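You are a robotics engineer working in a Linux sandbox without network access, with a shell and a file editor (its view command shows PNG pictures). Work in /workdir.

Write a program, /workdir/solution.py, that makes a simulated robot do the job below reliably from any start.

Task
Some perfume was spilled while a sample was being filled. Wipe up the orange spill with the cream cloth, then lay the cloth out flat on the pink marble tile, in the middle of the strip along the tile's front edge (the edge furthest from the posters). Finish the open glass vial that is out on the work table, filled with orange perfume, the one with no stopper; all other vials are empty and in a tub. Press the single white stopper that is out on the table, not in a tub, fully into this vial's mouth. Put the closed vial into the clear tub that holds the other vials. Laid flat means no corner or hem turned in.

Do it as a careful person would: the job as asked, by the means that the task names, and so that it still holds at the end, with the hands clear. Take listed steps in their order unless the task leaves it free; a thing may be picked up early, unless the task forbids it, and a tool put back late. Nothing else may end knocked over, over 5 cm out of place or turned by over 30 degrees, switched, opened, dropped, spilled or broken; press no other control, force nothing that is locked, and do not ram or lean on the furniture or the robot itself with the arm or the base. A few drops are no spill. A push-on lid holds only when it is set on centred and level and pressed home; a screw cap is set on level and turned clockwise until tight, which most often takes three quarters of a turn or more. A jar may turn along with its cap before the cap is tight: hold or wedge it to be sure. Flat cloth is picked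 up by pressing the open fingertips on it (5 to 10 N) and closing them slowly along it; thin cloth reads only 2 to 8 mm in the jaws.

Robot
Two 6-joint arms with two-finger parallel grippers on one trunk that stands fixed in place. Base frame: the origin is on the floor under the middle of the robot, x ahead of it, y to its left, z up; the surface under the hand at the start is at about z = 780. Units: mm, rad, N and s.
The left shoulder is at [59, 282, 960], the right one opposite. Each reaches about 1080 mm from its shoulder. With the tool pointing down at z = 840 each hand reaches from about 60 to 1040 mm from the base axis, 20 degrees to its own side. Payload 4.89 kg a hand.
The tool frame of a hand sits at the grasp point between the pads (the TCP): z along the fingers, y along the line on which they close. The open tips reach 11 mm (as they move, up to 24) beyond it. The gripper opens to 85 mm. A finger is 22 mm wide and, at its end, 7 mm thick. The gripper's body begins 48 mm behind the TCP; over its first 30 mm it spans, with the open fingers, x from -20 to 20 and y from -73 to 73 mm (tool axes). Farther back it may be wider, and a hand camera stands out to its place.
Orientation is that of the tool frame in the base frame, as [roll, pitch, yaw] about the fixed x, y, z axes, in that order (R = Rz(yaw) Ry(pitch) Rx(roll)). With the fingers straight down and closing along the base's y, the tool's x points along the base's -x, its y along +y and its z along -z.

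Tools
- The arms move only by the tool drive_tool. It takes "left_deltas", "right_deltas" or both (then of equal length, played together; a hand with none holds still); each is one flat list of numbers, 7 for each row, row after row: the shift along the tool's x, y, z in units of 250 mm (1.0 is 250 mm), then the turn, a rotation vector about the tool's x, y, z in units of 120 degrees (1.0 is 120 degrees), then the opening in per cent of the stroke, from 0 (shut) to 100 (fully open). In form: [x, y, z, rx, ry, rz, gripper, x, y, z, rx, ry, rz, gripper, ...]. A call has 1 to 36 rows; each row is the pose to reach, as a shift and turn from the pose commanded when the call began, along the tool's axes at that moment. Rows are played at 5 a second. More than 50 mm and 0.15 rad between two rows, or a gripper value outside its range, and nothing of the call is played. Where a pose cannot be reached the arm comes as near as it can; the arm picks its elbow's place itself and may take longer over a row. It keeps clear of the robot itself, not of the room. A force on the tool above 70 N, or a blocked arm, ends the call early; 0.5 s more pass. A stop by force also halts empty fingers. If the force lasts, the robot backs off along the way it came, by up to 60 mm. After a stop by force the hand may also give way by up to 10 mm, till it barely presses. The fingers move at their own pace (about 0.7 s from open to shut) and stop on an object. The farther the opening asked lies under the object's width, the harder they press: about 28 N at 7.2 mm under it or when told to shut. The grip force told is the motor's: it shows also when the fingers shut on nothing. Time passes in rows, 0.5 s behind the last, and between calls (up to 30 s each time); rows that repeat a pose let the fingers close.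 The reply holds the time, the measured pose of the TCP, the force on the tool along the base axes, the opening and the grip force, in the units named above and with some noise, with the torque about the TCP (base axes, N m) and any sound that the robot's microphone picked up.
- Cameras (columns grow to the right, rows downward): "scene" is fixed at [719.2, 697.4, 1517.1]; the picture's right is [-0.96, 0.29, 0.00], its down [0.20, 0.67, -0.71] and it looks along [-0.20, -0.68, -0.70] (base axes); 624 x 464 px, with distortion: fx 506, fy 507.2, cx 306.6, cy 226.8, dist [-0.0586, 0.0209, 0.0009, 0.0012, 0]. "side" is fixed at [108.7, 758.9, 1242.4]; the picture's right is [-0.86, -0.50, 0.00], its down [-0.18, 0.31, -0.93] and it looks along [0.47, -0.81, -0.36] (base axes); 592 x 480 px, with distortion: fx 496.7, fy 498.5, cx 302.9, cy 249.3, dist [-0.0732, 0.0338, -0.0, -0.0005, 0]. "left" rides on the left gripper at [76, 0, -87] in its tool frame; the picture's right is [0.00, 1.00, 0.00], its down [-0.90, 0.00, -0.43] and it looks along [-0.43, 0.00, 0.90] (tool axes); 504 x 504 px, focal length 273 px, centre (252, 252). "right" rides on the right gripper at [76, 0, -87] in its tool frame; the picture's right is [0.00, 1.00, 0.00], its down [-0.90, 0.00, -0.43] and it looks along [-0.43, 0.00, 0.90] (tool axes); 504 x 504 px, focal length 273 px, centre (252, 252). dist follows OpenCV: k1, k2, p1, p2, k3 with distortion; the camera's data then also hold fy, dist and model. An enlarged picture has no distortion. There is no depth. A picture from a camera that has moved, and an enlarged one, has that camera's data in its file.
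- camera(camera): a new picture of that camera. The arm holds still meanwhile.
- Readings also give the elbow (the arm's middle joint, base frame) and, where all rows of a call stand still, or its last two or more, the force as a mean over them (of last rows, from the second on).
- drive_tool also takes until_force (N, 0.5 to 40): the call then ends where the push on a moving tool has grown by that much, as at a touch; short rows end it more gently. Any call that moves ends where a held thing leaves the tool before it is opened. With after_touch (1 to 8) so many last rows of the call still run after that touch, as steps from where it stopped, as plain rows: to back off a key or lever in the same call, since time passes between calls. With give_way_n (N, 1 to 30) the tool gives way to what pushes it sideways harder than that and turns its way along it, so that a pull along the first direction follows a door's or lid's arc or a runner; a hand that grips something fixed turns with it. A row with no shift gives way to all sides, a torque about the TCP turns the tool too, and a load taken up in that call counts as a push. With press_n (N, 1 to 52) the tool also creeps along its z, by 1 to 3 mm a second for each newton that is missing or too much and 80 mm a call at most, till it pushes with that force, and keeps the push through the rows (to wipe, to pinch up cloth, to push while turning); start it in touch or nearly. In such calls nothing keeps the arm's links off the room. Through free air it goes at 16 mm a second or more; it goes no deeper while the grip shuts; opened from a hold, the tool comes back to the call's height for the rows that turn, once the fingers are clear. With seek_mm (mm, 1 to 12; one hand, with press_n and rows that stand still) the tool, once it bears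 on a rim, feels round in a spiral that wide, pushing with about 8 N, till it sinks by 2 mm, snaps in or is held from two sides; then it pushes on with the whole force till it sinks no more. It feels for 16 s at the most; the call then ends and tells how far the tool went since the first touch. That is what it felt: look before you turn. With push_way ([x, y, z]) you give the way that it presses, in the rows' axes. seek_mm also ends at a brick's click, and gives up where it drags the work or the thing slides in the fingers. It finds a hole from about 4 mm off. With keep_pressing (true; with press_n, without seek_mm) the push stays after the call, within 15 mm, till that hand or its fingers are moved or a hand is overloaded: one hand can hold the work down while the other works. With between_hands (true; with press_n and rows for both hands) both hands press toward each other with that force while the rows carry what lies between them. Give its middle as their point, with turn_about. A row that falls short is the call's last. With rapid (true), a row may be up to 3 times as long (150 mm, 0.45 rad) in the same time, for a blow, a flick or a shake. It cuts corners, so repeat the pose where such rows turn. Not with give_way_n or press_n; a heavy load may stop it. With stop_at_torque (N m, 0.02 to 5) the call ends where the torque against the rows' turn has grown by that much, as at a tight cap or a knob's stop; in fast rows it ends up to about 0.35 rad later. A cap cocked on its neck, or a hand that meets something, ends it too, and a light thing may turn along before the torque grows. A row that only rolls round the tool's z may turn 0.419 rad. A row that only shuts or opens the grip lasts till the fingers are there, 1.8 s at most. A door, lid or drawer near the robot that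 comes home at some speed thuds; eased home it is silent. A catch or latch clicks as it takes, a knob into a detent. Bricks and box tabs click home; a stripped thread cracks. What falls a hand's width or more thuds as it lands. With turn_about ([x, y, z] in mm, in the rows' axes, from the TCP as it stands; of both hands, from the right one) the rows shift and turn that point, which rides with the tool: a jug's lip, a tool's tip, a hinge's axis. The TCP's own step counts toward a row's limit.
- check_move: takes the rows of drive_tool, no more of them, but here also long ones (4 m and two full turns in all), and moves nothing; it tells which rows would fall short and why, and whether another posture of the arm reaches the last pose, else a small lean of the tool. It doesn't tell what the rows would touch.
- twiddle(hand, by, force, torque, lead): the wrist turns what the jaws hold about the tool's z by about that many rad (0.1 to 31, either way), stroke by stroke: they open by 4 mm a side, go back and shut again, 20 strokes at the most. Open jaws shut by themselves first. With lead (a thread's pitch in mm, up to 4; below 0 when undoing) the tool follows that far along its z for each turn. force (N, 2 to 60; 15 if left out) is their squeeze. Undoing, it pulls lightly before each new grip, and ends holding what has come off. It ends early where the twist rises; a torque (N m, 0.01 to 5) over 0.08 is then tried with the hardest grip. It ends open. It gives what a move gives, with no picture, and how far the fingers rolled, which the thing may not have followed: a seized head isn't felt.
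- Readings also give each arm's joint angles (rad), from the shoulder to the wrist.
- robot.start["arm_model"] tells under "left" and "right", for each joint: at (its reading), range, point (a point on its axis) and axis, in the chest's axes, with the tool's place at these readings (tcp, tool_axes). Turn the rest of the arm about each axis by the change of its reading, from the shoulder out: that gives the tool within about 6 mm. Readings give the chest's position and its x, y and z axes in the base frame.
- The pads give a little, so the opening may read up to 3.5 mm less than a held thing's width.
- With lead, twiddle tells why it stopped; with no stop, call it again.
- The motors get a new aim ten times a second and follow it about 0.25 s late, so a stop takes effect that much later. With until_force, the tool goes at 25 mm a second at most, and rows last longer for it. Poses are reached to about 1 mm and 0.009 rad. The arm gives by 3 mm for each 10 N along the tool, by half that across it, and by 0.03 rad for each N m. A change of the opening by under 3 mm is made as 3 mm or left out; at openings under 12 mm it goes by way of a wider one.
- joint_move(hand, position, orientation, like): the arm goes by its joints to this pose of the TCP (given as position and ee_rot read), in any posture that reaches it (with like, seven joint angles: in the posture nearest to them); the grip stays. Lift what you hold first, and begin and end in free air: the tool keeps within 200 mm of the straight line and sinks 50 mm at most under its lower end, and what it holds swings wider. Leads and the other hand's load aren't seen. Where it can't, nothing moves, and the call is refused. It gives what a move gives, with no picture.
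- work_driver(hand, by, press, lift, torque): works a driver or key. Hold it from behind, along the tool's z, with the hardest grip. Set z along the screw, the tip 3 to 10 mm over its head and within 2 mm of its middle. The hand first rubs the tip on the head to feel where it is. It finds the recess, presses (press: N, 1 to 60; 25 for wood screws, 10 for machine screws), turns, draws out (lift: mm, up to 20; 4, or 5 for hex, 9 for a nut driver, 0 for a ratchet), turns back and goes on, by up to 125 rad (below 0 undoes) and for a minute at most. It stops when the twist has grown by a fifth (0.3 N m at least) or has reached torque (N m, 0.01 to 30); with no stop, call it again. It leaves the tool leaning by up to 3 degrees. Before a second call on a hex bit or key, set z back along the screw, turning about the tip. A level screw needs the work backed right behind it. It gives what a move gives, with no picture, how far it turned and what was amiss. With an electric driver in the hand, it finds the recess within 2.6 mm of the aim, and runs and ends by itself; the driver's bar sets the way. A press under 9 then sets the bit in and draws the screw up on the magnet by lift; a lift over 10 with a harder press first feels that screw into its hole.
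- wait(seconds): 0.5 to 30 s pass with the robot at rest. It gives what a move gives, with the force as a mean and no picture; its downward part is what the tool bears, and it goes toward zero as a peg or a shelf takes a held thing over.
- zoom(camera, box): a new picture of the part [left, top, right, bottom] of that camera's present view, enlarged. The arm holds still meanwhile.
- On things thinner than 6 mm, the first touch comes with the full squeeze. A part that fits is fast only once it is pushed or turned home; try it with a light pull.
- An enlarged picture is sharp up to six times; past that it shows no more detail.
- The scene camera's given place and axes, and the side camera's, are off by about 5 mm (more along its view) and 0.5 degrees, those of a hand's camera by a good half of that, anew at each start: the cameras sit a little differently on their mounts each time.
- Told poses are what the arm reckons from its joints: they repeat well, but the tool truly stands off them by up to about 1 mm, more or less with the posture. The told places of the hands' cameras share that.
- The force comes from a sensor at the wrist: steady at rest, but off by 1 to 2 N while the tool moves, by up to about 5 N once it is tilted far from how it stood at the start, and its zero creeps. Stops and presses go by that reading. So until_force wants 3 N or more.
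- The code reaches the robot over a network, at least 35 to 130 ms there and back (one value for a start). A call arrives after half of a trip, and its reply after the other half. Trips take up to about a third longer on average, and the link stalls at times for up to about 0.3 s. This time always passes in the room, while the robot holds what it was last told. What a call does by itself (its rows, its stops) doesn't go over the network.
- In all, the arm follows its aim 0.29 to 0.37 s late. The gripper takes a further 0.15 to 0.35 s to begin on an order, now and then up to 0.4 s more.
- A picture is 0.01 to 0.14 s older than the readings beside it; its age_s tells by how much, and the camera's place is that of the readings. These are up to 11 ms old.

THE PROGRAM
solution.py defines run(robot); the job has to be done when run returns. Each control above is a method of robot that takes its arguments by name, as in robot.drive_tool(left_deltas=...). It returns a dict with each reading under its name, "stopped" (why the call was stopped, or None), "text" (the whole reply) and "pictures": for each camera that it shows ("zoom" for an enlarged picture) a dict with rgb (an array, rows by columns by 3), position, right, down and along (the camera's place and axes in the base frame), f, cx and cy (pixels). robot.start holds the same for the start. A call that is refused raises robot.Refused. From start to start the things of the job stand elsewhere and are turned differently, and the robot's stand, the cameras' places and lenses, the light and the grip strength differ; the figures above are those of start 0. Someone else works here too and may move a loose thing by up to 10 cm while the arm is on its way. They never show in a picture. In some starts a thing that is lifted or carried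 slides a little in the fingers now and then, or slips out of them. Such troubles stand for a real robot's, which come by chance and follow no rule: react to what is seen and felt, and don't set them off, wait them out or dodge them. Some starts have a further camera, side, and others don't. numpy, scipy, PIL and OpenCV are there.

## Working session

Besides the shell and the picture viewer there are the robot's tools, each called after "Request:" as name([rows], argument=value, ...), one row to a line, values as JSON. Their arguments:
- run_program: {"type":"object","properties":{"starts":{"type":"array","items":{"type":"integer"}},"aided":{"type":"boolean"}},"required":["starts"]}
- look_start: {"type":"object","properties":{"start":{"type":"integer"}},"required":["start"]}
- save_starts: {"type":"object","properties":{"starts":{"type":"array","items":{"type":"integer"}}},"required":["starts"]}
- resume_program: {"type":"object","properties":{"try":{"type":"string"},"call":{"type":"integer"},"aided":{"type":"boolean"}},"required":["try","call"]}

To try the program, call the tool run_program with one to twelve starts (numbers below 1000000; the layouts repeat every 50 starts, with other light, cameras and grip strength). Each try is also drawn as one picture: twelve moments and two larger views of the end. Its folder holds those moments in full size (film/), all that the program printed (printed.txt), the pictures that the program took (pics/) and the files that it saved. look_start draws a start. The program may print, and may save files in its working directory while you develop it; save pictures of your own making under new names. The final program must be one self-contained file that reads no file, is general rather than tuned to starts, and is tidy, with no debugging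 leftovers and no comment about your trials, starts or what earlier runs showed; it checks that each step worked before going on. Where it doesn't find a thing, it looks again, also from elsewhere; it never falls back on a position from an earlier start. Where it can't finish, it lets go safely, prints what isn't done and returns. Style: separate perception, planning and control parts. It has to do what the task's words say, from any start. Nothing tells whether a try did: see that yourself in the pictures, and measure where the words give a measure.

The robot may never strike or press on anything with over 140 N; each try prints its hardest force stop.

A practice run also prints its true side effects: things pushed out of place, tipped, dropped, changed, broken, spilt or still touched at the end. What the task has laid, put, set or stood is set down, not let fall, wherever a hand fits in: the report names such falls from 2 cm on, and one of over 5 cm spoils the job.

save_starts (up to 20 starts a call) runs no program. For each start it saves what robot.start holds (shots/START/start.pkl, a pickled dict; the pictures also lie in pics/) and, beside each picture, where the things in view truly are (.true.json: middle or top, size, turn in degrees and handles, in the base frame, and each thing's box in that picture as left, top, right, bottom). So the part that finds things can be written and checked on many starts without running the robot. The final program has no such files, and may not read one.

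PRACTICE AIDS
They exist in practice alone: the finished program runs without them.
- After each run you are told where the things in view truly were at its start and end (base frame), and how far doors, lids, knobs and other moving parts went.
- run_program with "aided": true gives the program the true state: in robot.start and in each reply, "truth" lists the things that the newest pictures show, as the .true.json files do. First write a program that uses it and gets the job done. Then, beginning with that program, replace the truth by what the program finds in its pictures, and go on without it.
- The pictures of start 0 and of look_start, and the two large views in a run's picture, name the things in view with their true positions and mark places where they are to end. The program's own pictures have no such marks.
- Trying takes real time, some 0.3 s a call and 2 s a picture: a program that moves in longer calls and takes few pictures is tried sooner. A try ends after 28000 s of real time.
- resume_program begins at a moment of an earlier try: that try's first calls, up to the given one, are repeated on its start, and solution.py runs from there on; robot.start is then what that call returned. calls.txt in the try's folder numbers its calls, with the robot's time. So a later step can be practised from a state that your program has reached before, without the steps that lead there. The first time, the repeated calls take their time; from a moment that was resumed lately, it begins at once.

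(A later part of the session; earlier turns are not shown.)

```bash
cd /workdir && cat src/d_control.py
```

```text
# ======================================================================================
# Control
# ======================================================================================

class JobError(Exception):
    """A step cannot be finished."""


class Readings:
    """The newest readings of the robot and the sounds it has heard, kept up to date by every call made through it."""

    def __init__(self, robot):
        self.robot = robot
        self.latest = dict(robot.start)
        self.sounds = ""

    def call(self, control, **arguments):
        try:
            reply = getattr(self.robot, control)(**arguments)
        except self.robot.Refused as refusal:
            raise JobError(f"the robot refused a move: {refusal}") from refusal
        self.latest.update(reply)
        self.sounds += "".join(line for line in reply["text"].splitlines() if line.startswith("heard"))
        return reply

    def heard(self, sound, undone_by):
        """Whether this sound was heard, and the other one not since."""
        return self.sounds.rfind(sound) > self.sounds.rfind(undone_by)


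class Hand:
    """One arm with its gripper and camera."""

    ROWS_PER_CALL = 36
    ROW_TIME = 0.2
    ROW_TURN = 0.13
    CRUISE_HEIGHT = 140.0

    def __init__(self, readings, name):
        self.readings, self.name = readings, name
        self.opening = min(self.width, STROKE)
        self.mount = Pose(CAMERA_PLACE, CAMERA_AXES)
        self.balance = np.ones(3)
        self.trail = []

    def reading(self, what):
        return np.array(self.readings.latest[f"{self.name}_{what}"], float)

    @property
    def pose(self):
        return Pose(self.reading("position"), Rotation.from_euler("xyz", self.reading("ee_rot")).as_matrix())

    @property
    def width(self):
        return float(self.reading("grip_width"))

    @property
    def holding(self):
        return self.opening < HELD_WIDTH and self.width > self.opening + 1.7

    def deltas(self, rows):
        start, flat = self.pose, []
        for pose, opening in rows:
            turn = Rotation.from_matrix(start.axes.T @ pose.axes).as_rotvec(degrees=True)
            flat += [*start.to_local(pose.origin) / 250, *turn / 120, min(100.0, 100 * opening / STROKE)]
        return {f"{self.name}_deltas": [float(value) for value in flat]}

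    def play(self, rows, **options):
        """Drives through (pose, opening) rows; returns why the drive stopped early, or None."""
        for first in range(0, len(rows), self.ROWS_PER_CALL):
            part = rows[first:first + self.ROWS_PER_CALL]
            reply = self.readings.call("drive_tool", **self.deltas(part), **options)
            self.opening = part[-1][1]
            if reply["stopped"]:
                return reply["stopped"]
        return None

    def steps_through(self, poses, speed):
        """Poses, one for each row, along straight lines through the given ones."""
        steps, start = [], self.pose
        for goal in poses:
            shift = goal.origin - start.origin
            turn = Rotation.from_matrix(start.axes.T @ goal.axes).as_rotvec()
            count = int(np.ceil(max(np.linalg.norm(shift) / (speed * self.ROW_TIME),
                                    np.linalg.norm(turn) / self.ROW_TURN, 1)))
            for share in np.arange(1, count + 1) / count:
                steps.append(Pose(start.origin + share * shift,
                                  start.axes @ Rotation.from_rotvec(share * turn).as_matrix()))
            start = goal
        return steps

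    def move(self, *poses, speed=200.0, opening=None, rest=0, **options):
        opening = self.opening if opening is None else opening
        steps = self.steps_through(poses, speed)
        stopped = self.play([(step, opening) for step in steps + steps[-1:] * rest], **options)
        if self.trail:
            passed = np.argmin([np.linalg.norm(step.origin - self.pose.origin) for step in steps]) if stopped else None
            self.trail += steps[:passed]
        return stopped

    def go(self, *poses, **options):
        """Moves through the poses and makes sure that the last one was reached, with what the hand holds."""
        held = self.holding
        stopped = self.move(*poses, **options)
        if not stopped and np.linalg.norm(self.pose.origin - poses[-1].origin) > 4:
            stopped = self.move(poses[-1], **{**options, "rest": 1})
        if held and not self.holding:
            raise JobError(f"what the {self.name} hand held slipped out")
        if stopped or np.linalg.norm(self.pose.origin - poses[-1].origin) > 5:
            raise JobError(f"the {self.name} hand was held up ({stopped or 'out of reach'})")

    def way_to(self, goal, height=CRUISE_HEIGHT):
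        """Poses that lead to the goal without crossing the table lower than `height`."""
        level = max(TABLE_Z + height, min(self.pose.origin[2], goal.origin[2]))
        return [pose.raised(max(level - pose.origin[2], 0)) for pose in (self.pose, goal)] + [goal]

    def travel(self, goal, height=CRUISE_HEIGHT, rest=1, **options):
        self.go(*self.way_to(goal, height), rest=rest, **options)

    def reaches(self, *poses):
        """Whether the arm can go through these poses from where it is."""
        rows = [(pose, self.opening) for pose in self.way_to(poses[0]) + list(poses[1:])]
        try:
            return "fall short" not in self.readings.robot.check_move(**self.deltas(rows))["text"]
        except self.readings.robot.Refused:
            return False

    def set_opening(self, opening, pace=STROKE):
        """Moves the fingers, by about `pace` mm in each row."""
        count = max(1, int(abs(opening - self.opening) / pace))
        openings = list(np.linspace(self.opening, opening, count + 1)[1:]) + [opening] * 3
        return self.play([(self.pose, value) for value in openings])

    def grasp(self, what, opening):
        """Shuts the fingers; the smaller the opening asked, the harder they grip."""
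        self.set_opening(opening, pace=4)
        if not self.holding or self.width > HELD_WIDTH + 2:
            raise JobError(f"the fingers missed the {what}")
        self.trail = [self.pose]

    def release(self, opening=APPROACH_OPENING):
        self.set_opening(opening, pace=4)
        self.trail = []

    def put_back(self):
        """Takes what the hand holds back along the way it came, and sets it down."""
        trail, self.trail = self.trail, []
        level = trail[0].origin[2]
        lifted = next((index for index, pose in enumerate(trail) if pose.origin[2] > level + 4), len(trail))
        if trail[lifted:]:
            self.move(*trail[lifted:][::-1], speed=100, until_force=8)
        self.touch(self.pose.origin[2] - level + 1)
        self.release(RELEASE_OPENING)

    def rise(self):
        if self.pose.origin[2] < TABLE_Z + self.CRUISE_HEIGHT - 2:
            self.move(self.pose.raised(TABLE_Z + self.CRUISE_HEIGHT - self.pose.origin[2]), speed=80)

    def touch(self, depth, force=3.5, speed=8.0):
        """Goes straight down by up to `depth`; tells whether the tool met something."""
        return self.move(self.pose.raised(-depth), speed=speed, until_force=force) is not None

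    def press(self, force, rows):
        """Pushes along the fingers with this force for so many rows."""
        self.play([(self.pose, self.opening)] * rows, press_n=force)

    def settle(self, pose, point, tolerance=0.35, tries=16):
        """Nudges the tool until its `point` is where `pose` has it.

        The joints move in small steps, so each nudge leans the tool a little differently to meet other steps.
        """
        target = pose.to_world(point)
        for attempt in range(tries):
            if np.linalg.norm((target - self.pose.to_world(point)) * [1, 1, 0.4]) <= tolerance + 0.035 * attempt:
                return
            lean = Rotation.from_rotvec(0.3 * min(attempt, 1) * heading(137 * attempt), degrees=True).as_matrix()
            self.move(Pose.placing(point, target, lean @ pose.axes), rest=1)

    def picture(self):
        reply = self.readings.call("camera", camera=self.name)
        return View(reply["pictures"][self.name], self.pose.carrying(self.mount), self.width, self.balance)

    def enlargement(self, centre, half):
        half = int(np.clip(half, PICTURE_SIZE / 12, PICTURE_SIZE / 2))
        column, row = (int(np.clip(value, half, PICTURE_SIZE - half)) for value in centre)
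        box = [column - half, row - half, column + half, row + half]
        reply = self.readings.call("zoom", camera=self.name, box=box)
        return View(reply["pictures"]["zoom"], self.pose.carrying(self.mount), self.width, self.balance)

    def close_up(self, point, reach):
        """An enlarged picture of what lies within `reach` of a point."""
        local = self.pose.carrying(self.mount).to_local(point)
        return self.enlargement(local[:2] / local[2] * FOCAL_LENGTH + PICTURE_SIZE / 2,
                                reach / local[2] * FOCAL_LENGTH)

    def calibrate(self):
        """Finds the camera's mount and colour cast; the open hand must face the bare grey table."""
        views = {side: self.enlargement((PICTURE_SIZE / 2 + side * 100, 320), 48) for side in (-1, 1)}
        mount = fit_camera_mount(views)
        if mount is not None:
            self.mount, self.balance = mount, grey_balance(self.picture())
        return mount is not None


class Arms:
    """Both hands. One works at a time, unless both are known to be clear of each other."""

    def __init__(self, robot):
        self.readings = Readings(robot)
        self.left, self.right = Hand(self.readings, "left"), Hand(self.readings, "right")

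    def __iter__(self):
        return iter((self.left, self.right))

    def park(self, hand):
        spot = Pose(np.array([380.0, 540.0 if hand is self.left else -540.0, TABLE_Z + 300]), attitude())
        if np.linalg.norm(hand.pose.origin - spot.origin) > 10:
            hand.rise()
            hand.travel(spot, opening=STROKE, rest=0, speed=240)

    def use(self, hand):
        """Gets the other hand out of this one's way."""
        self.park(self.right if hand is self.left else self.left)
        return hand

    def nearer(self, place, border=-60.0):
        """The hand on whose side of the border a place lies, with the other one out of its way."""
        return self.use(self.left if place[1] > border else self.right)

    def let_go(self):
        """Puts back whatever the hands hold, and lifts them clear."""
        for hand in self:
            if hand.holding and hand.trail:
                with suppress(JobError):
                    self.use(hand)
                hand.put_back()
            elif hand.holding:
                hand.release(hand.width + 5)
            hand.trail = []
            hand.rise()
```

```bash
cd /workdir && cat src/f_job.py | sed -n 1,420p
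```

```text
# ======================================================================================
# The job
# ======================================================================================

STOPPER_GRIP_OPENING = 6.0
VIAL_GRIP_OPENING = 8.5
CARRY_HEIGHT = 12.0


class Job:
    """The steps of the job. Each looks afresh at what it needs, so that it can simply be tried again."""

    def __init__(self, robot):
        self.arms = Arms(robot)
        self.scene = Lookout(self.arms)
        self.spill = None
        self.pressed = False

    @property
    def stopper_fast(self):
        return self.pressed and not self.arms.readings.heard("pop", undone_by="snap")

    def attempt(self, step, tries):
        """Tries a step until it works. A ValueError comes from a fit to a picture that shows nothing usable."""
        for remaining in reversed(range(tries)):
            try:
                return step()
            except (JobError, ValueError) as error:
                self.arms.let_go()
                if not remaining:
                    raise JobError(error) from error

    def look_round(self):
        self.scene.calibrate()
        self.scene.find_tile()
        self.scene.find_vial()
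        self.scene.find_stopper()

    def finish(self):
        for hand in self.arms:
            self.arms.park(hand)

    # Gripping, and making room

    def free_yaw(self, hand, poses_at, preferred):
        """The yaw nearest to the preferred one at which the hand has room in the poses `poses_at(yaw)`."""
        others = self.scene.tubs + ([self.scene.stopper.patch] if self.scene.vial_state == "open" else [])
        for yaw in yaws_near(preferred):
            poses = poses_at(yaw)
            if clearance(poses, APPROACH_OPENING, others) > 4 and hand.reaches(poses[0], poses[-1]):
                return yaw
        raise JobError("the hand has no room round the vial")

    def hover_over_vial(self, hand, pose):
        """Comes just above the vial, turned as in this pose, and sees exactly where it stands."""
        corners = pose.to_world([[side * PAD_HALF_WIDTH, 0, tip_reach(APPROACH_OPENING)] for side in (-1, 1)])
        hand.travel(pose.raised(TABLE_Z + CLOSED_HEIGHT + 14 - corners[:, 2].min()), opening=APPROACH_OPENING)
        place, support = refine_vial(hand.close_up(at_height(self.scene.vial, 20), 26), self.scene.vial)
        if support < VIAL_SUPPORT:
            raise JobError("the vial no longer stands where it was seen")
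        self.scene.vial = place

    def grip_vial(self, hand, pose_at):
        """Grips the standing vial in the pose `pose_at(place)`."""
        self.hover_over_vial(hand, pose_at(self.scene.vial))
        pose = pose_at(self.scene.vial)
        hand.go(pose.raised(hand.pose.origin[2] - pose.origin[2] - 8), pose, speed=25, until_force=5, rest=1)
        hand.settle(pose, PAD_GRIP, 0.6)
        hand.grasp("vial", VIAL_GRIP_OPENING)

    def grip_stopper(self, hand, pose_of):
        """Grips the lying stopper in the pose `pose_of(stopper)`; returns how it sits in the hand."""
        scene = self.scene
        self.arms.use(hand).travel(pose_of(scene.stopper).raised(18), opening=APPROACH_OPENING)
        stopper, support = refine_lying_stopper(hand.close_up(scene.stopper.point(16), 26), scene.stopper)
        if support < 0.8 * STOPPER_SUPPORT:
            raise JobError("the stopper no longer lies where it was seen")
        scene.stopper, pose = stopper, pose_of(stopper)
        hand.go(pose.raised(6), speed=25, until_force=5, rest=1)
        hand.settle(pose.raised(6), PAD_CORNER, 0.5)
        hand.touch(9)
        hand.grasp("stopper", STOPPER_GRIP_OPENING)
        return stopper.to_local(hand.pose)

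    def carry_low(self, hand, goal):
        """Takes what the hand holds to the goal just above the table, and sets it down."""
        hand.go(hand.pose.raised(5), speed=20)
        hand.go(goal.raised(5), speed=50, rest=1)
        hand.touch(6)
        hand.release()
        hand.go(hand.pose.raised(50), speed=80)

    def move_vial(self, room):
        """Stands the vial where it leaves the wanted room: a list of (patches, gap) pairs."""
        def pinch(place, yaw):
            return tips_at(place, 11, HELD_WIDTH, attitude(yaw))

        scene = self.scene
        scene.find_vial()
        room = room + [(scene.tubs, 80), ([scene.stopper.patch], 100), ([scene.cloth], 40)]
        spots = parking_spots(vial_at(scene.vial), room, scene.tubs + [scene.stopper.patch], scene.cloth, scene.area)
        if not spots:
            raise JobError("there is no room to move the vial to")
        spot = spots[0]
        hand = self.arms.nearer(scene.vial)
        yaw = self.free_yaw(hand, lambda yaw: [pinch(place, yaw) for place in np.linspace(scene.vial, spot, 12)],
                            wrap(bearing(spot - scene.vial) + 90, 180.0))
        self.grip_vial(hand, lambda place: pinch(place, yaw))
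        self.carry_low(hand, pinch(spot, yaw))
        scene.vial = spot
        scene.find_vial()

    def can_take(self, stopper, margin=5.0):
        """Whether the right hand can take a stopper that lies like this at a slant."""
        pose = pinch_at_slant(stopper, 0.0)
        return abs(wrap(bearing(stopper.axis) + 180)) < 105 \
            and clearance([pose], APPROACH_OPENING, self.scene.standing) > margin and self.arms.right.reaches(pose)

    def move_stopper(self, room):
        """Lays the stopper where it leaves the wanted room and can be taken, with its wand turned toward the robot."""
        scene = self.scene
        scene.find_stopper()
        hand = self.arms.nearer(scene.stopper.top, STOPPER_BORDER)
        room = room + [(scene.standing, 95), ([scene.cloth], 45)]
        spots = parking_spots(scene.stopper.patch, room, scene.standing, scene.cloth, scene.area)
        spot = next((spot for spot in spots if self.can_take(Stopper.lying_about(spot, 180.0), 20.0)), None)
        if spot is None:
            raise JobError("there is no room to move the stopper to")
        for yaw, turn in stopper_turns(scene.stopper):
            laid = Stopper.lying_about(spot, bearing(scene.stopper.axis) + turn)
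            poses = pinch_on_head(scene.stopper, yaw), pinch_on_head(laid, yaw + turn)
            if clearance(poses, APPROACH_OPENING, scene.standing) > 0 and hand.reaches(*poses):
                break
        else:
            raise JobError("the hand has no room round the stopper")
        self.grip_stopper(hand, lambda stopper: pinch_on_head(stopper, yaw + wrap(bearing(stopper.axis) - yaw, 180.0)))
        self.carry_low(hand, poses[1])
        scene.stopper = laid
        scene.find_stopper()

    # The cloth

    def draw_cloth(self, goal):
        """Draws the flat cloth straight over the table to the goal, pressing it down with the open fingertips."""
        scene, hand = self.scene, self.arms.use(self.arms.right)
        poses = plan_pull(scene.cloth, goal, scene.standing)
        if poses is None:
            raise JobError("the hand has no room over the cloth")
        hand.travel(poses[0].raised(45), opening=CLOTH_OPENING)
        cloth, support, _ = trace_cloth(hand.picture(), scene.cloth)
        if support < 0.25 or distance(cloth.centre, scene.cloth.centre) > 12:
            raise JobError("the cloth no longer lies where it was seen")
        hand.go(poses[0].raised(12), speed=80)
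        if not hand.touch(16, speed=15):
            raise JobError("the fingertips did not meet the cloth")
        hand.press(8, 3)
        sunk = hand.pose.origin[2] - poses[0].origin[2]
        stopped = hand.play([(pose.raised(sunk), CLOTH_OPENING) for pose in poses[1:] + poses[-1:]], press_n=8)
        scene.cloth = goal
        hand.move(hand.pose.raised(30), speed=60)
        if stopped:
            raise JobError(f"the cloth was held up ({stopped})")
        scene.find_cloth()

    def bring_cloth(self, goal, *later):
        """Gets the cloth to the goal, first moving the vial and the stopper off its way there and to later stops."""
        scene = self.scene
        stops = plan_route(scene.cloth, goal, scene.tubs)
        if stops is None:
            raise JobError("a tub stands in the cloth's way")
        track = cloth_track(scene.cloth, *stops, *later)
        if scene.vial_state == "open":
            if patch_gap(track, scene.stopper.patch) < 110:
                scene.find_stopper()
            if patch_gap(track, vial_at(scene.vial)) < 110:
                scene.find_vial()
            if patch_gap(track, vial_at(scene.vial)) < 15:
                self.move_vial([(track, 40)])
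            if patch_gap(track, scene.stopper.patch) < 8:
                self.move_stopper([(track, 45)])
        for stop in stops:
            self.draw_cloth(stop)

    def wipe(self):
        scene = self.scene
        scene.find_cloth()
        if self.spill is None:
            self.spill = scene.find_spill()
        puddles = [self.spill]
        for _ in range(4):
            middle = (puddles[0].min(axis=0) + puddles[0].max(axis=0))[:2] / 2
            over = squared(scene.cloth, middle + 8 * heading(bearing(middle - scene.cloth.centre))[:2], scene.strip)
            self.bring_cloth(over, squared(over, scene.strip.centre, scene.strip))
            self.bring_cloth(squared(scene.cloth, scene.strip.centre, scene.strip))
            puddles = scene.puddles_near(self.spill)
            if not puddles:
                return
        raise JobError("some perfume is still on the table")

    def lay_cloth(self, tolerance=5.0):
        scene = self.scene
        for _ in range(4):
            turned_in = scene.find_cloth()
            goal = squared(scene.cloth, scene.strip.centre, scene.strip)
            if distance(scene.cloth.centre, goal.centre) < tolerance and abs(scene.cloth.yaw - goal.yaw) < tolerance:
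                if turned_in > 9:
                    raise JobError("a part of the cloth is turned in")
                return
            self.bring_cloth(goal)
        raise JobError("the cloth does not come to lie in the middle of the strip")

    def check_cloth(self):
        self.lay_cloth(tolerance=10.0)

    # The stopper

    def stances_for_stopper(self):
        """Up to three ways for the right hand to hold the stopper over the vial, and for the left one to watch."""
        left, right = self.arms
        for _ in range(2):
            stances = []
            for axes, low, watch in insertion_stances(self.scene.vial, self.scene.tubs)[:18]:
                if len(stances) < 3 and all(angle_between(axes[:, 1], other[:, 1]) > 20 for other, _ in stances) \
                        and right.reaches(low.raised(40), low) and left.reaches(watch):
                    stances.append((axes, watch))
            if stances:
                return stances
            self.move_vial([([vial_at(self.scene.vial)], 40)])
        raise JobError("the hands have no room round the vial")

    def take_stopper(self, along=0.7):
        """Takes the lying stopper at a slant, `along` mm from the top of its head; returns how it sits in the hand."""
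        for _ in range(3):
            self.scene.find_stopper()
            if self.can_take(self.scene.stopper):
                return self.grip_stopper(self.arms.right, lambda stopper: pinch_at_slant(stopper, along))
            self.move_stopper([])
        raise JobError("the stopper cannot be reached")

    def measure_over_vial(self, held):
        """With both cameras: where the vial stands, and how the stopper sits in the right hand (None if unclear)."""
        scene, right = self.scene, self.arms.right
        views = [hand.close_up(at_height(scene.vial, 42), 48) for hand in (right, self.arms.left)]
        places, supports = zip(*(refine_vial(view, scene.vial) for view in views))
        if min(supports) < VIAL_SUPPORT:
            raise JobError("the vial no longer stands where it was seen")
        scene.vial = cross_bearings(views, places)
        for view, place in zip(views, places):
            view.camera = view.camera.shifted(np.r_[scene.vial - place, 0])
        traces, supports = zip(*(trace_wand(view, held.to_world(right.pose)) for view in views))
        return merge_stoppers(views, traces).to_local(right.pose) if min(supports) > 0.28 else None

    def line_up(self, held, axes, watch):
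        """Hangs the stopper straight over the vial's mouth; returns how it sits in the hand, or None if that fails."""
        scene, (left, right) = self.scene, self.arms
        self.arms.use(right).travel(over_vial(held, axes, scene.vial, STOPPER_LENGTH, VIAL_HEIGHT + 14), 120, speed=120)
        left.travel(watch)
        for attempt in range(5):
            held = self.measure_over_vial(held)
            if held is None:
                return None
            hanging = held.to_world(right.pose)
            if attempt and distance(hanging.point(STOPPER_LENGTH), scene.vial) < 1.2 \
                    and angle_between(hanging.axis, -UP) < 3:
                return held
            right.go(over_vial(held, axes, scene.vial, STOPPER_LENGTH, VIAL_HEIGHT + 13), speed=40, rest=1)
        return None

    def sink_plug(self, held, axes):
        """Lowers the wand into the vial and feels round for the mouth with the plug."""
        hand, plug = self.arms.right, held.point(PLUG_END)
        poised = over_vial(held, axes, self.scene.vial, PLUG_END, VIAL_HEIGHT + 2.0)
        hand.go(poised.raised(STOPPER_LENGTH - PLUG_END + 3), poised, speed=25, until_force=4, rest=1)
        for shift in [np.zeros(3)] * 2 + [0.7 * heading(angle) for angle in (0, 180, 90, 270)]:
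            hand.settle(poised.shifted(shift), plug, 0.25)
            hand.touch(5.5, force=3, speed=5)
            if hand.pose.to_world(plug)[2] < TABLE_Z + VIAL_HEIGHT - 1.2:
                return
            hand.go(poised, speed=10)

    def set_stopper(self):
        """Stands the stopper in the vial's mouth."""
        hand, stances = self.arms.right, self.stances_for_stopper()
        taken = self.take_stopper()
        hand.go(hand.pose.raised(30), speed=50)
        for axes, watch in stances:
            held = self.line_up(taken, axes, watch)
            if held is not None:
                self.sink_plug(held, axes)
                self.withdraw(hand)
                return
        raise JobError("the stopper could not be lined up with the vial")

    def withdraw(self, hand):
        """Lets go of the stopper's head and backs the slanting hand away from it."""
        hand.release(24)
        hand.go(hand.pose.shifted(-40 * hand.pose.axes[:, 2] + 20 * UP), speed=50)

    def stand_vial_up(self):
        """Stands the fallen vial up. It is taken by its stopper, in the way that a loose stopper is."""
        scene, hand = self.scene, self.arms.right
        self.move_stopper([])
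        lying = self.take_stopper(along=3.0).to_world(hand.pose)
        yaw, place = bearing(lying.axis), lying.patch.centre
        held = Stopper(lying.top, heading(yaw)).to_local(hand.pose)
        upright = over_vial(held, attitude(yaw + 180, STOPPER_PICK_TILT + 90), place, CLOSED_HEIGHT, 0.0)
        hand.go(hand.pose.raised(25), upright.raised(10), upright.raised(6), speed=40, rest=1)
        hand.touch(9, force=3, speed=5)
        self.withdraw(hand)
        scene.vial = place

    def feel_head(self, hand, pose):
        """Touches the stopper with the shut fingertips; returns how far it stands above where `pose` has them."""
        hand.set_opening(0.0)
        hand.go(pose.raised(9), speed=25, until_force=4, rest=1)
        hand.settle(pose.raised(9), SHUT_TIPS, 0.5)
        hand.touch(11.5, speed=4)
        height = hand.pose.origin[2] - pose.origin[2]
        if height < -1.7:
            raise JobError("there is no stopper in the vial")
        return height

    def press_home(self, hand, pose):
        """Presses the touched stopper home; `pose` has the shut fingertips on its head when it is home."""
        readings = self.arms.readings
        readings.sounds = ""
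        for force in (10, 18, 24):
            hand.press(force, 6)
            if readings.heard("snap", undone_by="pop"):
                break
        hand.move(hand.pose.raised(12), speed=15)
        self.pressed = readings.heard("snap", undone_by="pop") or self.feel_head(hand, pose) < 0.5
        hand.go(pose.raised(25), speed=40)
        if not self.stopper_fast:
            raise JobError("the stopper does not go fully in")

    def close_vial(self):
        scene = self.scene
        scene.find_vial()
        if scene.vial_state == "fallen":
            self.stand_vial_up()
            scene.find_vial()
        if scene.vial_state == "open":
            self.set_stopper()
            scene.find_vial()
        if scene.vial_state != "capped":
            raise JobError("the vial does not stand with the stopper in its mouth")
        hand = self.arms.nearer(scene.vial)
        for turn in (0, -75, 15, -45):
            axes = attitude(self.free_yaw(hand, lambda yaw: [vial_grip(scene.vial, attitude(yaw))],
                                          outward_yaw(hand.name, scene.vial) + turn))
            self.hover_over_vial(hand, on_head(scene.vial, axes))
            if self.feel_head(hand, on_head(scene.vial, axes)) < 3.5:
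                self.press_home(hand, on_head(scene.vial, axes))
                return
            # The plug rests on the rim. Rim and head are equally wide, so a grip round both of them centres it.
            hand.go(hand.pose.raised(10), speed=25)
            self.grip_vial(hand, lambda vial: vial_grip(vial, axes))
            hand.release()
        raise JobError("the stopper does not drop into the vial's mouth")

    # The tub

    def choose_spot(self, hand, heads, litter):
        """The roomiest way to stand the vial in the tub that the arm can take: (place, the hand's yaw, its tilt)."""
        beyond = []
        for place, yaw, tilt in plan_stowing(self.scene.tub, heads, litter, self.scene.area):
            if any(distance(place, far[0]) < 12 and abs(yaw - far[1]) < 20 and tilt == far[2] for far in beyond):
                continue
            goal = vial_grip(place, attitude(yaw, tilt), TUB_FLOOR_HEIGHT)
            if hand.reaches(goal.raised(TUB_HEIGHT + 12), goal):
                return place, yaw, tilt
            beyond.append((place, yaw, tilt))
        raise JobError("the hand cannot reach a free spot in the tub")

    def held_vial_place(self, hand):
        """Where the vial would stand if the hand were back where it gripped it."""
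        view = hand.close_up(hand.pose.to_world(PAD_GRIP) - 15 * UP, 28)
        view.camera = hand.trail[0].carrying(hand.mount)
        place, support = refine_vial(view, self.scene.vial)
        if support < VIAL_SUPPORT / 2:
            raise JobError("the vial does not hang upright in the fingers")
        return place

    def check_held_vial(self, hand, gripped_at):
        if distance(self.held_vial_place(hand), gripped_at) > 2.0:
            raise JobError("the vial has slid in the fingers")
        if not self.stopper_fast:
            raise JobError("the stopper has come loose")

    def lower_into_tub(self, hand, goal):
        """Carries the gripped vial low up to the tub and over its rim, and stands it on its floor."""
        scene, gripped_at = self.scene, self.held_vial_place(hand)
        hand.go(hand.pose.raised(CARRY_HEIGHT), speed=30)
        way = hand.steps_through([goal.raised(CARRY_HEIGHT)], 50)
        hand.go([hand.pose, *takewhile(lambda pose: clearance([pose], HELD_WIDTH, scene.tubs) > 20, way)][-1], speed=60)
        self.check_held_vial(hand, gripped_at)
        above = goal.raised(TUB_HEIGHT + 10)
        hand.go(hand.pose.raised(above.origin[2] - hand.pose.origin[2]), speed=60)
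        hand.go(above, speed=25, until_force=5, rest=1)
        tub, support = refine_tub(hand.picture(), scene.tub)
        if support < 0.4 or distance(tub.to_world(scene.tub.to_local(goal.origin)), goal.origin) > 3:
            raise JobError("the tub no longer stands where it was seen")
        self.check_held_vial(hand, gripped_at)
        hand.go(goal.raised(CLOSED_HEIGHT + 8), speed=40, rest=1)
        hand.settle(goal.raised(CLOSED_HEIGHT + 8), PAD_GRIP, 0.5)
        hand.go(goal.raised(15), speed=25, until_force=4, rest=1)
        hand.settle(goal.raised(15), PAD_GRIP, 0.6, tries=3)
        hand.touch(19)
        if not hand.holding:
            raise JobError("the vial slipped out of the fingers")
        hand.release(RELEASE_OPENING)
        hand.go(hand.pose.raised(20), speed=20)

    def stow_vial(self):
        scene = self.scene
        if not self.pressed:
            raise JobError("the vial is not closed")
        heads, litter = scene.find_tub()
        scene.find_vial()
```

```bash
cd /workdir && sed -n 420,460p src/f_job.py; cat src/e_lookout.py; cat runs/028_start43/printed.txt | head -80; cat dev/e43.py; cat dev/log.py
```

```text
        scene.find_vial()
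        if scene.tub.gap(scene.vial) < 0:
            return
        if scene.vial_state != "capped" or not self.stopper_fast:
            self.close_vial()
        hand = self.arms.nearer(scene.tub.centre)
        place, yaw, tilt = self.choose_spot(hand, heads, litter)
        grip_yaw = self.free_yaw(hand, lambda turn: [vial_grip(scene.vial, attitude(turn, tilt))],
                                 outward_yaw(hand.name, scene.vial))
        self.grip_vial(hand, lambda vial: vial_grip(vial, attitude(grip_yaw, tilt)))
        self.lower_into_tub(hand, vial_grip(place, attitude(yaw, tilt), TUB_FLOOR_HEIGHT))
        scene.vial = place
        if not self.stopper_fast and not tilt:
            pose = on_head(place, attitude(yaw), TUB_FLOOR_HEIGHT)
            self.feel_head(hand, pose)
            self.press_home(hand, pose)
        if not scene.sees_head_at(hand, place):
            raise JobError("the vial does not stand in the tub")


def run(robot):
    job = Job(robot)
    try:
        job.attempt(job.look_round, 2)
    except JobError as error:
        print(f"Nothing is done: {error}.")
        return
    steps = (("wipe up the spill", job.wipe), ("lay the cloth flat on the tile", job.lay_cloth),
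             ("close the vial", job.close_vial), ("put the vial into the tub", job.stow_vial),
             ("leave the cloth flat on the tile", job.check_cloth), ("take the hands away", job.finish))
    for name, step in steps:
        try:
            job.attempt(step, 5)
        except JobError as error:
            print(f"Not done: {name} ({error}).")
    if job.pressed and not job.stopper_fast:
        print("Not done: keep the vial closed (its stopper has come loose).")
# ======================================================================================
# Looking round
# ======================================================================================

class Lookout:
    """Moves the hands' cameras about to find the job's things, and remembers where they were last seen."""

    # Where the hands survey the table from: (distances ahead, left hand's y, right hand's y, height).
    STATIONS = (((430, 650, 850), 160, -150, 290), ((380, 560, 760), 250, -60, 250), ((500, 680, 830), 90, -240, 290))

    def __init__(self, arms):
        self.arms = arms
        self.surveys = 0
        self.views, self.tubs = [], []
        self.strip = self.area = self.cloth = self.vial = self.stopper = self.tub = None
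        self.vial_state = "open"

    @property
    def standing(self):
        """The things that stand up from the table."""
        return self.tubs + ([] if self.vial_state == "fallen" else [vial_at(self.vial)])

    def calibrate(self):
        for hand, side in ((self.arms.right, -80), (self.arms.left, 40)):
            self.arms.use(hand)
            for x, y in ((430, side), (400, side - 70), (460, side - 140), (380, side + 50)):
                hand.travel(Pose(at_height((x, y), 150), attitude(0, -10)), opening=STROKE, rest=2)
                if hand.calibrate():
                    break
            else:
                raise JobError(f"the {hand.name} camera could not be calibrated")

    def survey(self, anew=False):
        """Takes pictures of the whole table; `anew` takes them from other places than last time."""
        self.surveys += anew
        ahead, left_y, right_y, height = self.STATIONS[self.surveys % len(self.STATIONS)]
        self.views = []
        for hand, y in ((self.arms.left, left_y), (self.arms.right, right_y)):
            self.arms.use(hand)
            for x in ahead if hand.pose.origin[0] < 600 else ahead[::-1]:
                hand.travel(Pose(at_height((x, y), height), attitude(0, (x - 650) / 22)), opening=STROKE, speed=240)
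                self.views.append(hand.picture())
        if self.strip is None:
            self.strip = find_strip(Plan(self.views, (NEAREST_WORK, -600), (1100, 600), 1.5))
        if self.strip is not None:
            self.area = work_area(self.strip)
            self.note_tubs(find_tubs(self.views, self.area))

    def note_tubs(self, seen):
        self.tubs = seen + [tub for tub in self.tubs if all(distance(tub.centre, new.centre) > 115 for new in seen)]

    def find_tile(self):
        for attempt in range(len(self.STATIONS)):
            self.survey(anew=attempt > 0)
            if self.strip is not None:
                return
        raise JobError("the pink tile was not found")

    def seek(self, name, last_seen, spot, confirm):
        """Looks closely where a thing was last seen, then at likely places, then surveys again from elsewhere."""
        if last_seen is not None:
            found = confirm(last_seen)
            if found is not None:
                return found
            self.survey()
        for attempt in range(len(self.STATIONS)):
            if attempt:
                self.survey(anew=True)
            for guess in spot():
                found = confirm(guess)
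                if found is not None:
                    return found
        raise JobError(f"the {name} was not found")

    def look_at(self, hand, target, span, reach, tilts, turn=0.0):
        """A close picture of what lies within `reach` of the target, from the first tilt that the arm can take."""
        for tilt in tilts:
            pose = viewing(target, span, attitude(outward_yaw(hand.name, target) / 2 + turn, tilt), span / 5)
            if hand.reaches(pose):
                hand.travel(pose, opening=STROKE, speed=240)
                return hand.close_up(target, reach)
        return None

    def outside_tubs(self, points, margin):
        return np.all([tub.gap(points) > margin for tub in self.tubs] + [self.area.gap(points) < 0], axis=0)

    def find_cloth(self):
        def confirm(guess):
            view = self.look_at(self.arms.use(self.arms.right), at_height(guess.centre, 0), 280, 115, (-10, 5, 20))
            cloth, support, turned_in = trace_cloth(view, guess) if view else (None, 0, 0)
            return (cloth, turned_in) if support > 0.4 else None

        self.cloth, turned_in = self.seek("cloth", self.cloth, lambda: spot_cloths(self.views, self.area, 3), confirm)
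        return turned_in

    def puddles(self, plan):
        allowed = self.outside_tubs(plan.points, 25) & (self.area.gap(plan.points) < -4)
        for thing, margin in ((self.cloth, 6), (vial_at(self.vial), 22)):
            allowed &= thing.gap(plan.points) > margin
        return find_puddles(plan, allowed)

    def find_spill(self):
        def spot():
            return [puddle for puddle in self.puddles(Plan.of(self.views, self.area, 1.5)) if len(puddle) > 80][:1]

        return self.seek("spill", None, spot, lambda puddle: next(iter(self.puddles_near(puddle)), None))

    def puddles_near(self, puddle):
        middle = puddle.mean(axis=0)
        view = self.look_at(self.arms.use(self.arms.right), middle, 300, 130, (0, 15, -15))
        if view is None:
            raise JobError("the spill's place cannot be seen from close by")
        return self.puddles(Plan.around(view, middle, 125, 1.0))

    def find_vial(self):
        """Finds the vial with the perfume, and sees whether it is open, capped or has fallen with its stopper in."""
        def spot():
            sightings = [seen for view in self.views for seen in spot_vials(view, self.area, 3) if seen[1] > 6]
            return distinct(sightings, lambda place: place, 15)[:4]

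        def confirm(guess):
            view = self.look_at(self.arms.nearer(guess), at_height(guess, 18), 250, 40, (10, 25, -5))
            if view is None:
                return None
            stopper = lying_stopper_near(view, guess)
            if stopper is not None and is_in_vial(view, stopper):
                return stopper.patch.centre, "fallen", stopper
            place, support = refine_vial(view, guess, reach=18.0)
            if support < VIAL_SUPPORT:
                return None
            return place, "open" if is_open(view, place) else "capped", self.stopper

        self.vial, self.vial_state, self.stopper = self.seek("vial with the perfume", self.vial, spot, confirm)

    def find_stopper(self):
        def spot():
            plan = Plan.of(self.views, self.area, 1.2, height=3.5)
            return spot_lying_stoppers(plan, self.outside_tubs(plan.points, 10), 5)

        def confirm(guess):
            middle = at_height(guess.patch.centre, 3.5)
            view = self.look_at(self.arms.nearer(middle, STOPPER_BORDER), middle, 240, 38, (-12, 0, 15, 28))
            stopper = lying_stopper_near(view, middle) if view else None
            return stopper if stopper is not None and self.outside_tubs(stopper.patch.centre, 0) else None

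        self.stopper = self.seek("loose stopper", self.stopper, spot, confirm)

    def find_tub(self):
        """Finds the tub in which vials stand; returns their heads and what lies on its floor, in its frame."""
        def spot():
            return sorted(self.tubs, key=lambda tub: -max(head_score(view, tub) for view in self.views))

        def confirm(guess):
            hand, target = self.arms.nearer(guess.centre), at_height(guess.centre, 45)
            views, fits = [], []
            for turn, tilts in ((0, (-5, 8, 20, 32)), (-45, (15, 28, 40)), (45, (15, 28, 40))):
                view = self.look_at(hand, target, 260, 118, tilts, turn)
                if view is not None:
                    views.append(view)
                    fits.append(refine_tub(view, guess))
                    guess, support = max(fits, key=lambda fit: fit[1])
                    if support < 0.35:
                        return None
            if len(views) < 2:
                return None
            heads = find_heads(views, guess)
            if len(heads) < max(5, len(spot_heads(views[-1], guess)) - 3):
                return None
            return guess, heads, find_litter(views, guess)

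        self.tub, heads, litter = self.seek("tub with the vials", self.tub, spot, confirm)
        self.note_tubs([self.tub])
        return heads, litter

    def sees_head_at(self, hand, place):
        """Whether a vial stands at this place in the tub."""
        for tilts in ((-5, 8, 20, 32), (20, 32)):
            view = self.look_at(hand, at_height(place, 40), 250, 70, tilts)
            if view and any(distance(self.tub.to_world(head), place) < 5 for head in spot_heads(view, self.tub)):
                return True
        return False


right [295.2  99.6 876.6] [ 0.18  0.62 -0.76] [ 162.  -312.1 1358.1] [ 0.77  0.36  0.    2.35  3.34  1.25 -0.41]
left [ 380.3  539.4 1079.6] [-0.76 -0.43  0.    2.06  1.63  1.58 -0.76]
59 -31 [179.2  188.51 936.43] left hand would fall short: row 2, 3 (row 2: the arm would meet the robot's body; short by 186.0 mm and 0.367 rad; no clear posture reaches the last pose from here; it does with the tool turned by [0.14, 0.227, 0.0] rad about the base axes)
74 -16 [164.52 154.96 936.43] left hand would fall short: row 2, 3 (row 2: the arm would meet the robot's body; short by 188.0 mm and 0.279 rad; another posture of the arm reaches the last pose)
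44 -46 [202.06 217.13 936.43] left hand would fall short: row 2, 3 (row 2: the arm would meet the robot's body; short by 173.0 mm and 0.454 rad; no clear posture reaches the last pose from here; it does with the tool turned by [0.384, 0.367, 0.0] rad about the base axes)
89 -1 [159.03 118.75 936.43] every row is in reach
59 -51 [211.24 225.22 936.43] left hand would fall short: row 2, 3 (row 2: the arm would meet the robot's body; short by 159.0 mm and 0.436 rad; no clear posture reaches the last pose from here; it does with the tool turned by [0.105, 0.471, -0.209] rad about the base axes)
59 -11 [161.64 143.06 936.43] left hand would fall short: row 2, 3 (row 2: the arm would meet the robot's body; short by 181.0 mm and 0.244 rad; another posture of the arm reaches the last pose)
29 -61 [231.55 238.85 936.43] left hand would fall short: row 2, 3 (row 2: the arm would meet the robot's body; short by 132.0 mm and 0.436 rad; no clear posture reaches the last pose from here; it does with the tool turned by [0.227, 0.122, 0.0] rad about the base axes)
74 -36 [185.98 198.7  936.43] left hand would fall short: row 2, 3 (row 2: the arm would meet the robot's body; short by 186.0 mm and 0.401 rad; no clear posture reaches the last pose from here; it does with the tool turned by [0.157, 0.209, 0.0] rad about the base axes)
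74 4 [159.33 106.51 936.43] every row is in reach
104 14 [163.1   82.35 936.43] every row is in reach
44 -66 [242.51 244.29 936.43] left hand would fall short: row 2, 3 (row 2: the arm would meet the robot's body; short by 122.0 mm and 0.454 rad; no clear posture reaches the last pose from here; it does with the tool turned by [0.244, 0.105, 0.0] rad about the base axes)
44 -26 [173.34 177.77 936.43] left hand would fall short: row 2, 3 (row 2: the arm can't take that pose from this posture; short by 184.0 mm and 0.332 rad; no clear posture reaches the last pose from here; it does with the tool turned by [0.122, 0.227, 0.0] rad about the base axes)
14 -76 [265.65 252.2  936.43] left hand would fall short: row 2, 3 (row 2: the arm would meet the robot's body; short by 97.0 mm and 0.419 rad; no clear posture reaches the last pose from here; it does with the tool turned by [0.14, 0.192, -0.105] rad about the base axes)
89 -21 [168.43 166.56 936.43] left hand would fall short: row 2, 3 (row 2: the arm would meet the robot's body; short by 184.0 mm and 0.279 rad; no clear posture reaches the last pose from here; it does with the tool turned by [0.087, 0.244, 0.0] rad about the base axes)
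89 19 [166.55  70.61 936.43] every row is in reach
119 29 [176.45  48.25 936.43] every row is in reach
29 -81 [277.65 254.61 936.43] left hand would fall short: row 2, 3 (row 2: the arm would meet the robot's body; short by 77.0 mm and 0.349 rad; no clear posture reaches the last pose from here; it does with the tool turned by [-0.035, 0.209, -0.157] rad about the base axes)
29 -41 [193.62 208.27 936.43] left hand would fall short: row 2, 3 (row 2: the arm would meet the robot's body; short by 181.0 mm and 0.419 rad; no clear posture reaches the last pose from here; it does with the tool turned by [0.349, 0.401, 0.0] rad about the base axes)

def run(robot):
    job = Job(robot); left, right = job.arms
    job.scene.vial = np.array([299.3, 116.0]); job.scene.tubs = [tub_at((690, 188), -69)]
    print('right', right.pose.origin, right.pose.axes[:, 2], right.reading('elbow'), right.reading('joint angles'))
    print('left', left.pose.origin, left.reading('joint angles'))
    for axes, low, watch in insertion_stances(job.scene.vial, job.scene.tubs)[:18]:
        rows = [(pose, left.opening) for pose in left.way_to(watch)]
        print(round(bearing(axes[:, 2])), round(bearing(watch.axes[:, 2])), watch.origin, robot.check_move(**left.deltas(rows))['text'][:400].replace('\n', ' | '))


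import pickle, time as _time, traceback, functools
np.set_printoptions(precision=2, suppress=True)
_n = [0]; _rd = [None]; _log = open('log.txt', 'w')
def _fmt(x):
    if isinstance(x, Patch): return f'P({x.centre[0]:.1f},{x.centre[1]:.1f},{x.yaw:.1f})'
    if isinstance(x, Stopper): return f'S({x.top},{x.axis})'
    if isinstance(x, Pose): return f'T({x.origin})'
    if isinstance(x, View): return f'V{getattr(x,"n",0)}'
    if isinstance(x, np.ndarray): return str(x) if x.size < 7 else f'[{len(x)}]'
    if isinstance(x, (float, np.floating)): return f'{x:.2f}'
    if isinstance(x, (list, tuple)): return '(' + ' '.join(_fmt(y) for y in x[:6]) + ')'
    return str(x)[:100]
def note(*a):
    t = _rd[0].latest['time'] if _rd[0] else 0
    _log.write(f'{t:6.1f} ' + ' '.join(x if isinstance(x, str) else _fmt(x) for x in a) + '\n'); _log.flush()
def _keep(view):
    _n[0] += 1; view.n = _n[0]
    d = dict(view.__dict__); d['rgb'] = np.clip(view.rgb, 0, 255).astype(np.uint8); d['camera'] = (view.camera.origin, view.camera.axes)
    pickle.dump(d, open(f'v{_n[0]:03d}.pkl', 'wb')); return view
for _m in ('picture', 'enlargement'):
    setattr(Hand, _m, (lambda f: lambda *a, **k: _keep(f(*a, **k)))(getattr(Hand, _m)))
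def _wrap(f, name, args=True):
    def g(*a, **k):
        r = f(*a, **k); note('   ', name, _fmt([x for x in a if isinstance(x, View)]) if args else '', '->', r); return r
    return g
for _f in 'refine_vial refine_lying_stopper trace_cloth refine_tub trace_wand merge_stoppers find_strip find_puddles find_heads find_tubs is_open is_in_vial'.split():
    globals()[_f] = _wrap(globals()[_f], _f)
def _step(f, name):
    def g(self, *a, **k):
        note('>', name)
        try: r = f(self, *a, **k)
        except JobError as e:
            if not getattr(e,'seen',0): note('!!', name, str(e)); e.seen=1
            raise
        if r is not None: note('<', name, r)
        return r
    return g
for _f in [n for n in vars(Job) if not n.startswith('_') and n != 'attempt' and callable(vars(Job)[n])]: setattr(Job, _f, _step(getattr(Job, _f), _f))
for _f in ('survey',): setattr(Lookout, _f, _step(getattr(Lookout, _f), _f))
_call = Readings.call
def _call2(self, control, **k):
    _rd[0] = self; r = _call(self, control, **k)
    heard = [l for l in r['text'].split('\n') if l.startswith('heard')]
    if r['stopped'] or heard:
        h = 'left' if 'left_deltas' in k else 'right'
        note('    *', str(r['stopped']).replace('the force on the tool changed by as much as was asked','touch').split('; the commanded')[0][:110], ' '.join(heard), h, np.array(r[h + '_position']), np.array(r[h + '_force']), 'w', r[h + '_grip_width'])
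    return r
Readings.call = _call2
_grasp = Hand.grasp
def _grasp2(self, what, o):
    try: _grasp(self, what, o)
    finally: note('    grasp', what, self.width, float(self.reading('grip_force')), self.pose)
Hand.grasp = _grasp2
_settle = Hand.settle
def _settle2(self, *a, **k):
    errs = []; mv = self.move
    def m(*b, **c):
        errs.append(a[0].to_world(a[1]) - self.pose.to_world(a[1])); return mv(*b, **c)
    self.move = m
    try: r = _settle(self, *a, **k)
    finally: del self.move
    note('    settle', len(errs), a[0].to_world(a[1]) - self.pose.to_world(a[1]))
Hand.settle = _settle2
_run = run
def run(robot):
    t = _time.process_time()
    try: _run(robot)
    except Exception: note(traceback.format_exc()); raise
    note('end, cpu', _time.process_time() - t)

_press = Hand.press
def _press2(self, f, n):
    r = _press(self, f, n); note('    press', f, 'tip', self.pose.to_world([0, 0, tip_reach(self.opening)]), self.reading('force')); return r
Hand.press = _press2
```

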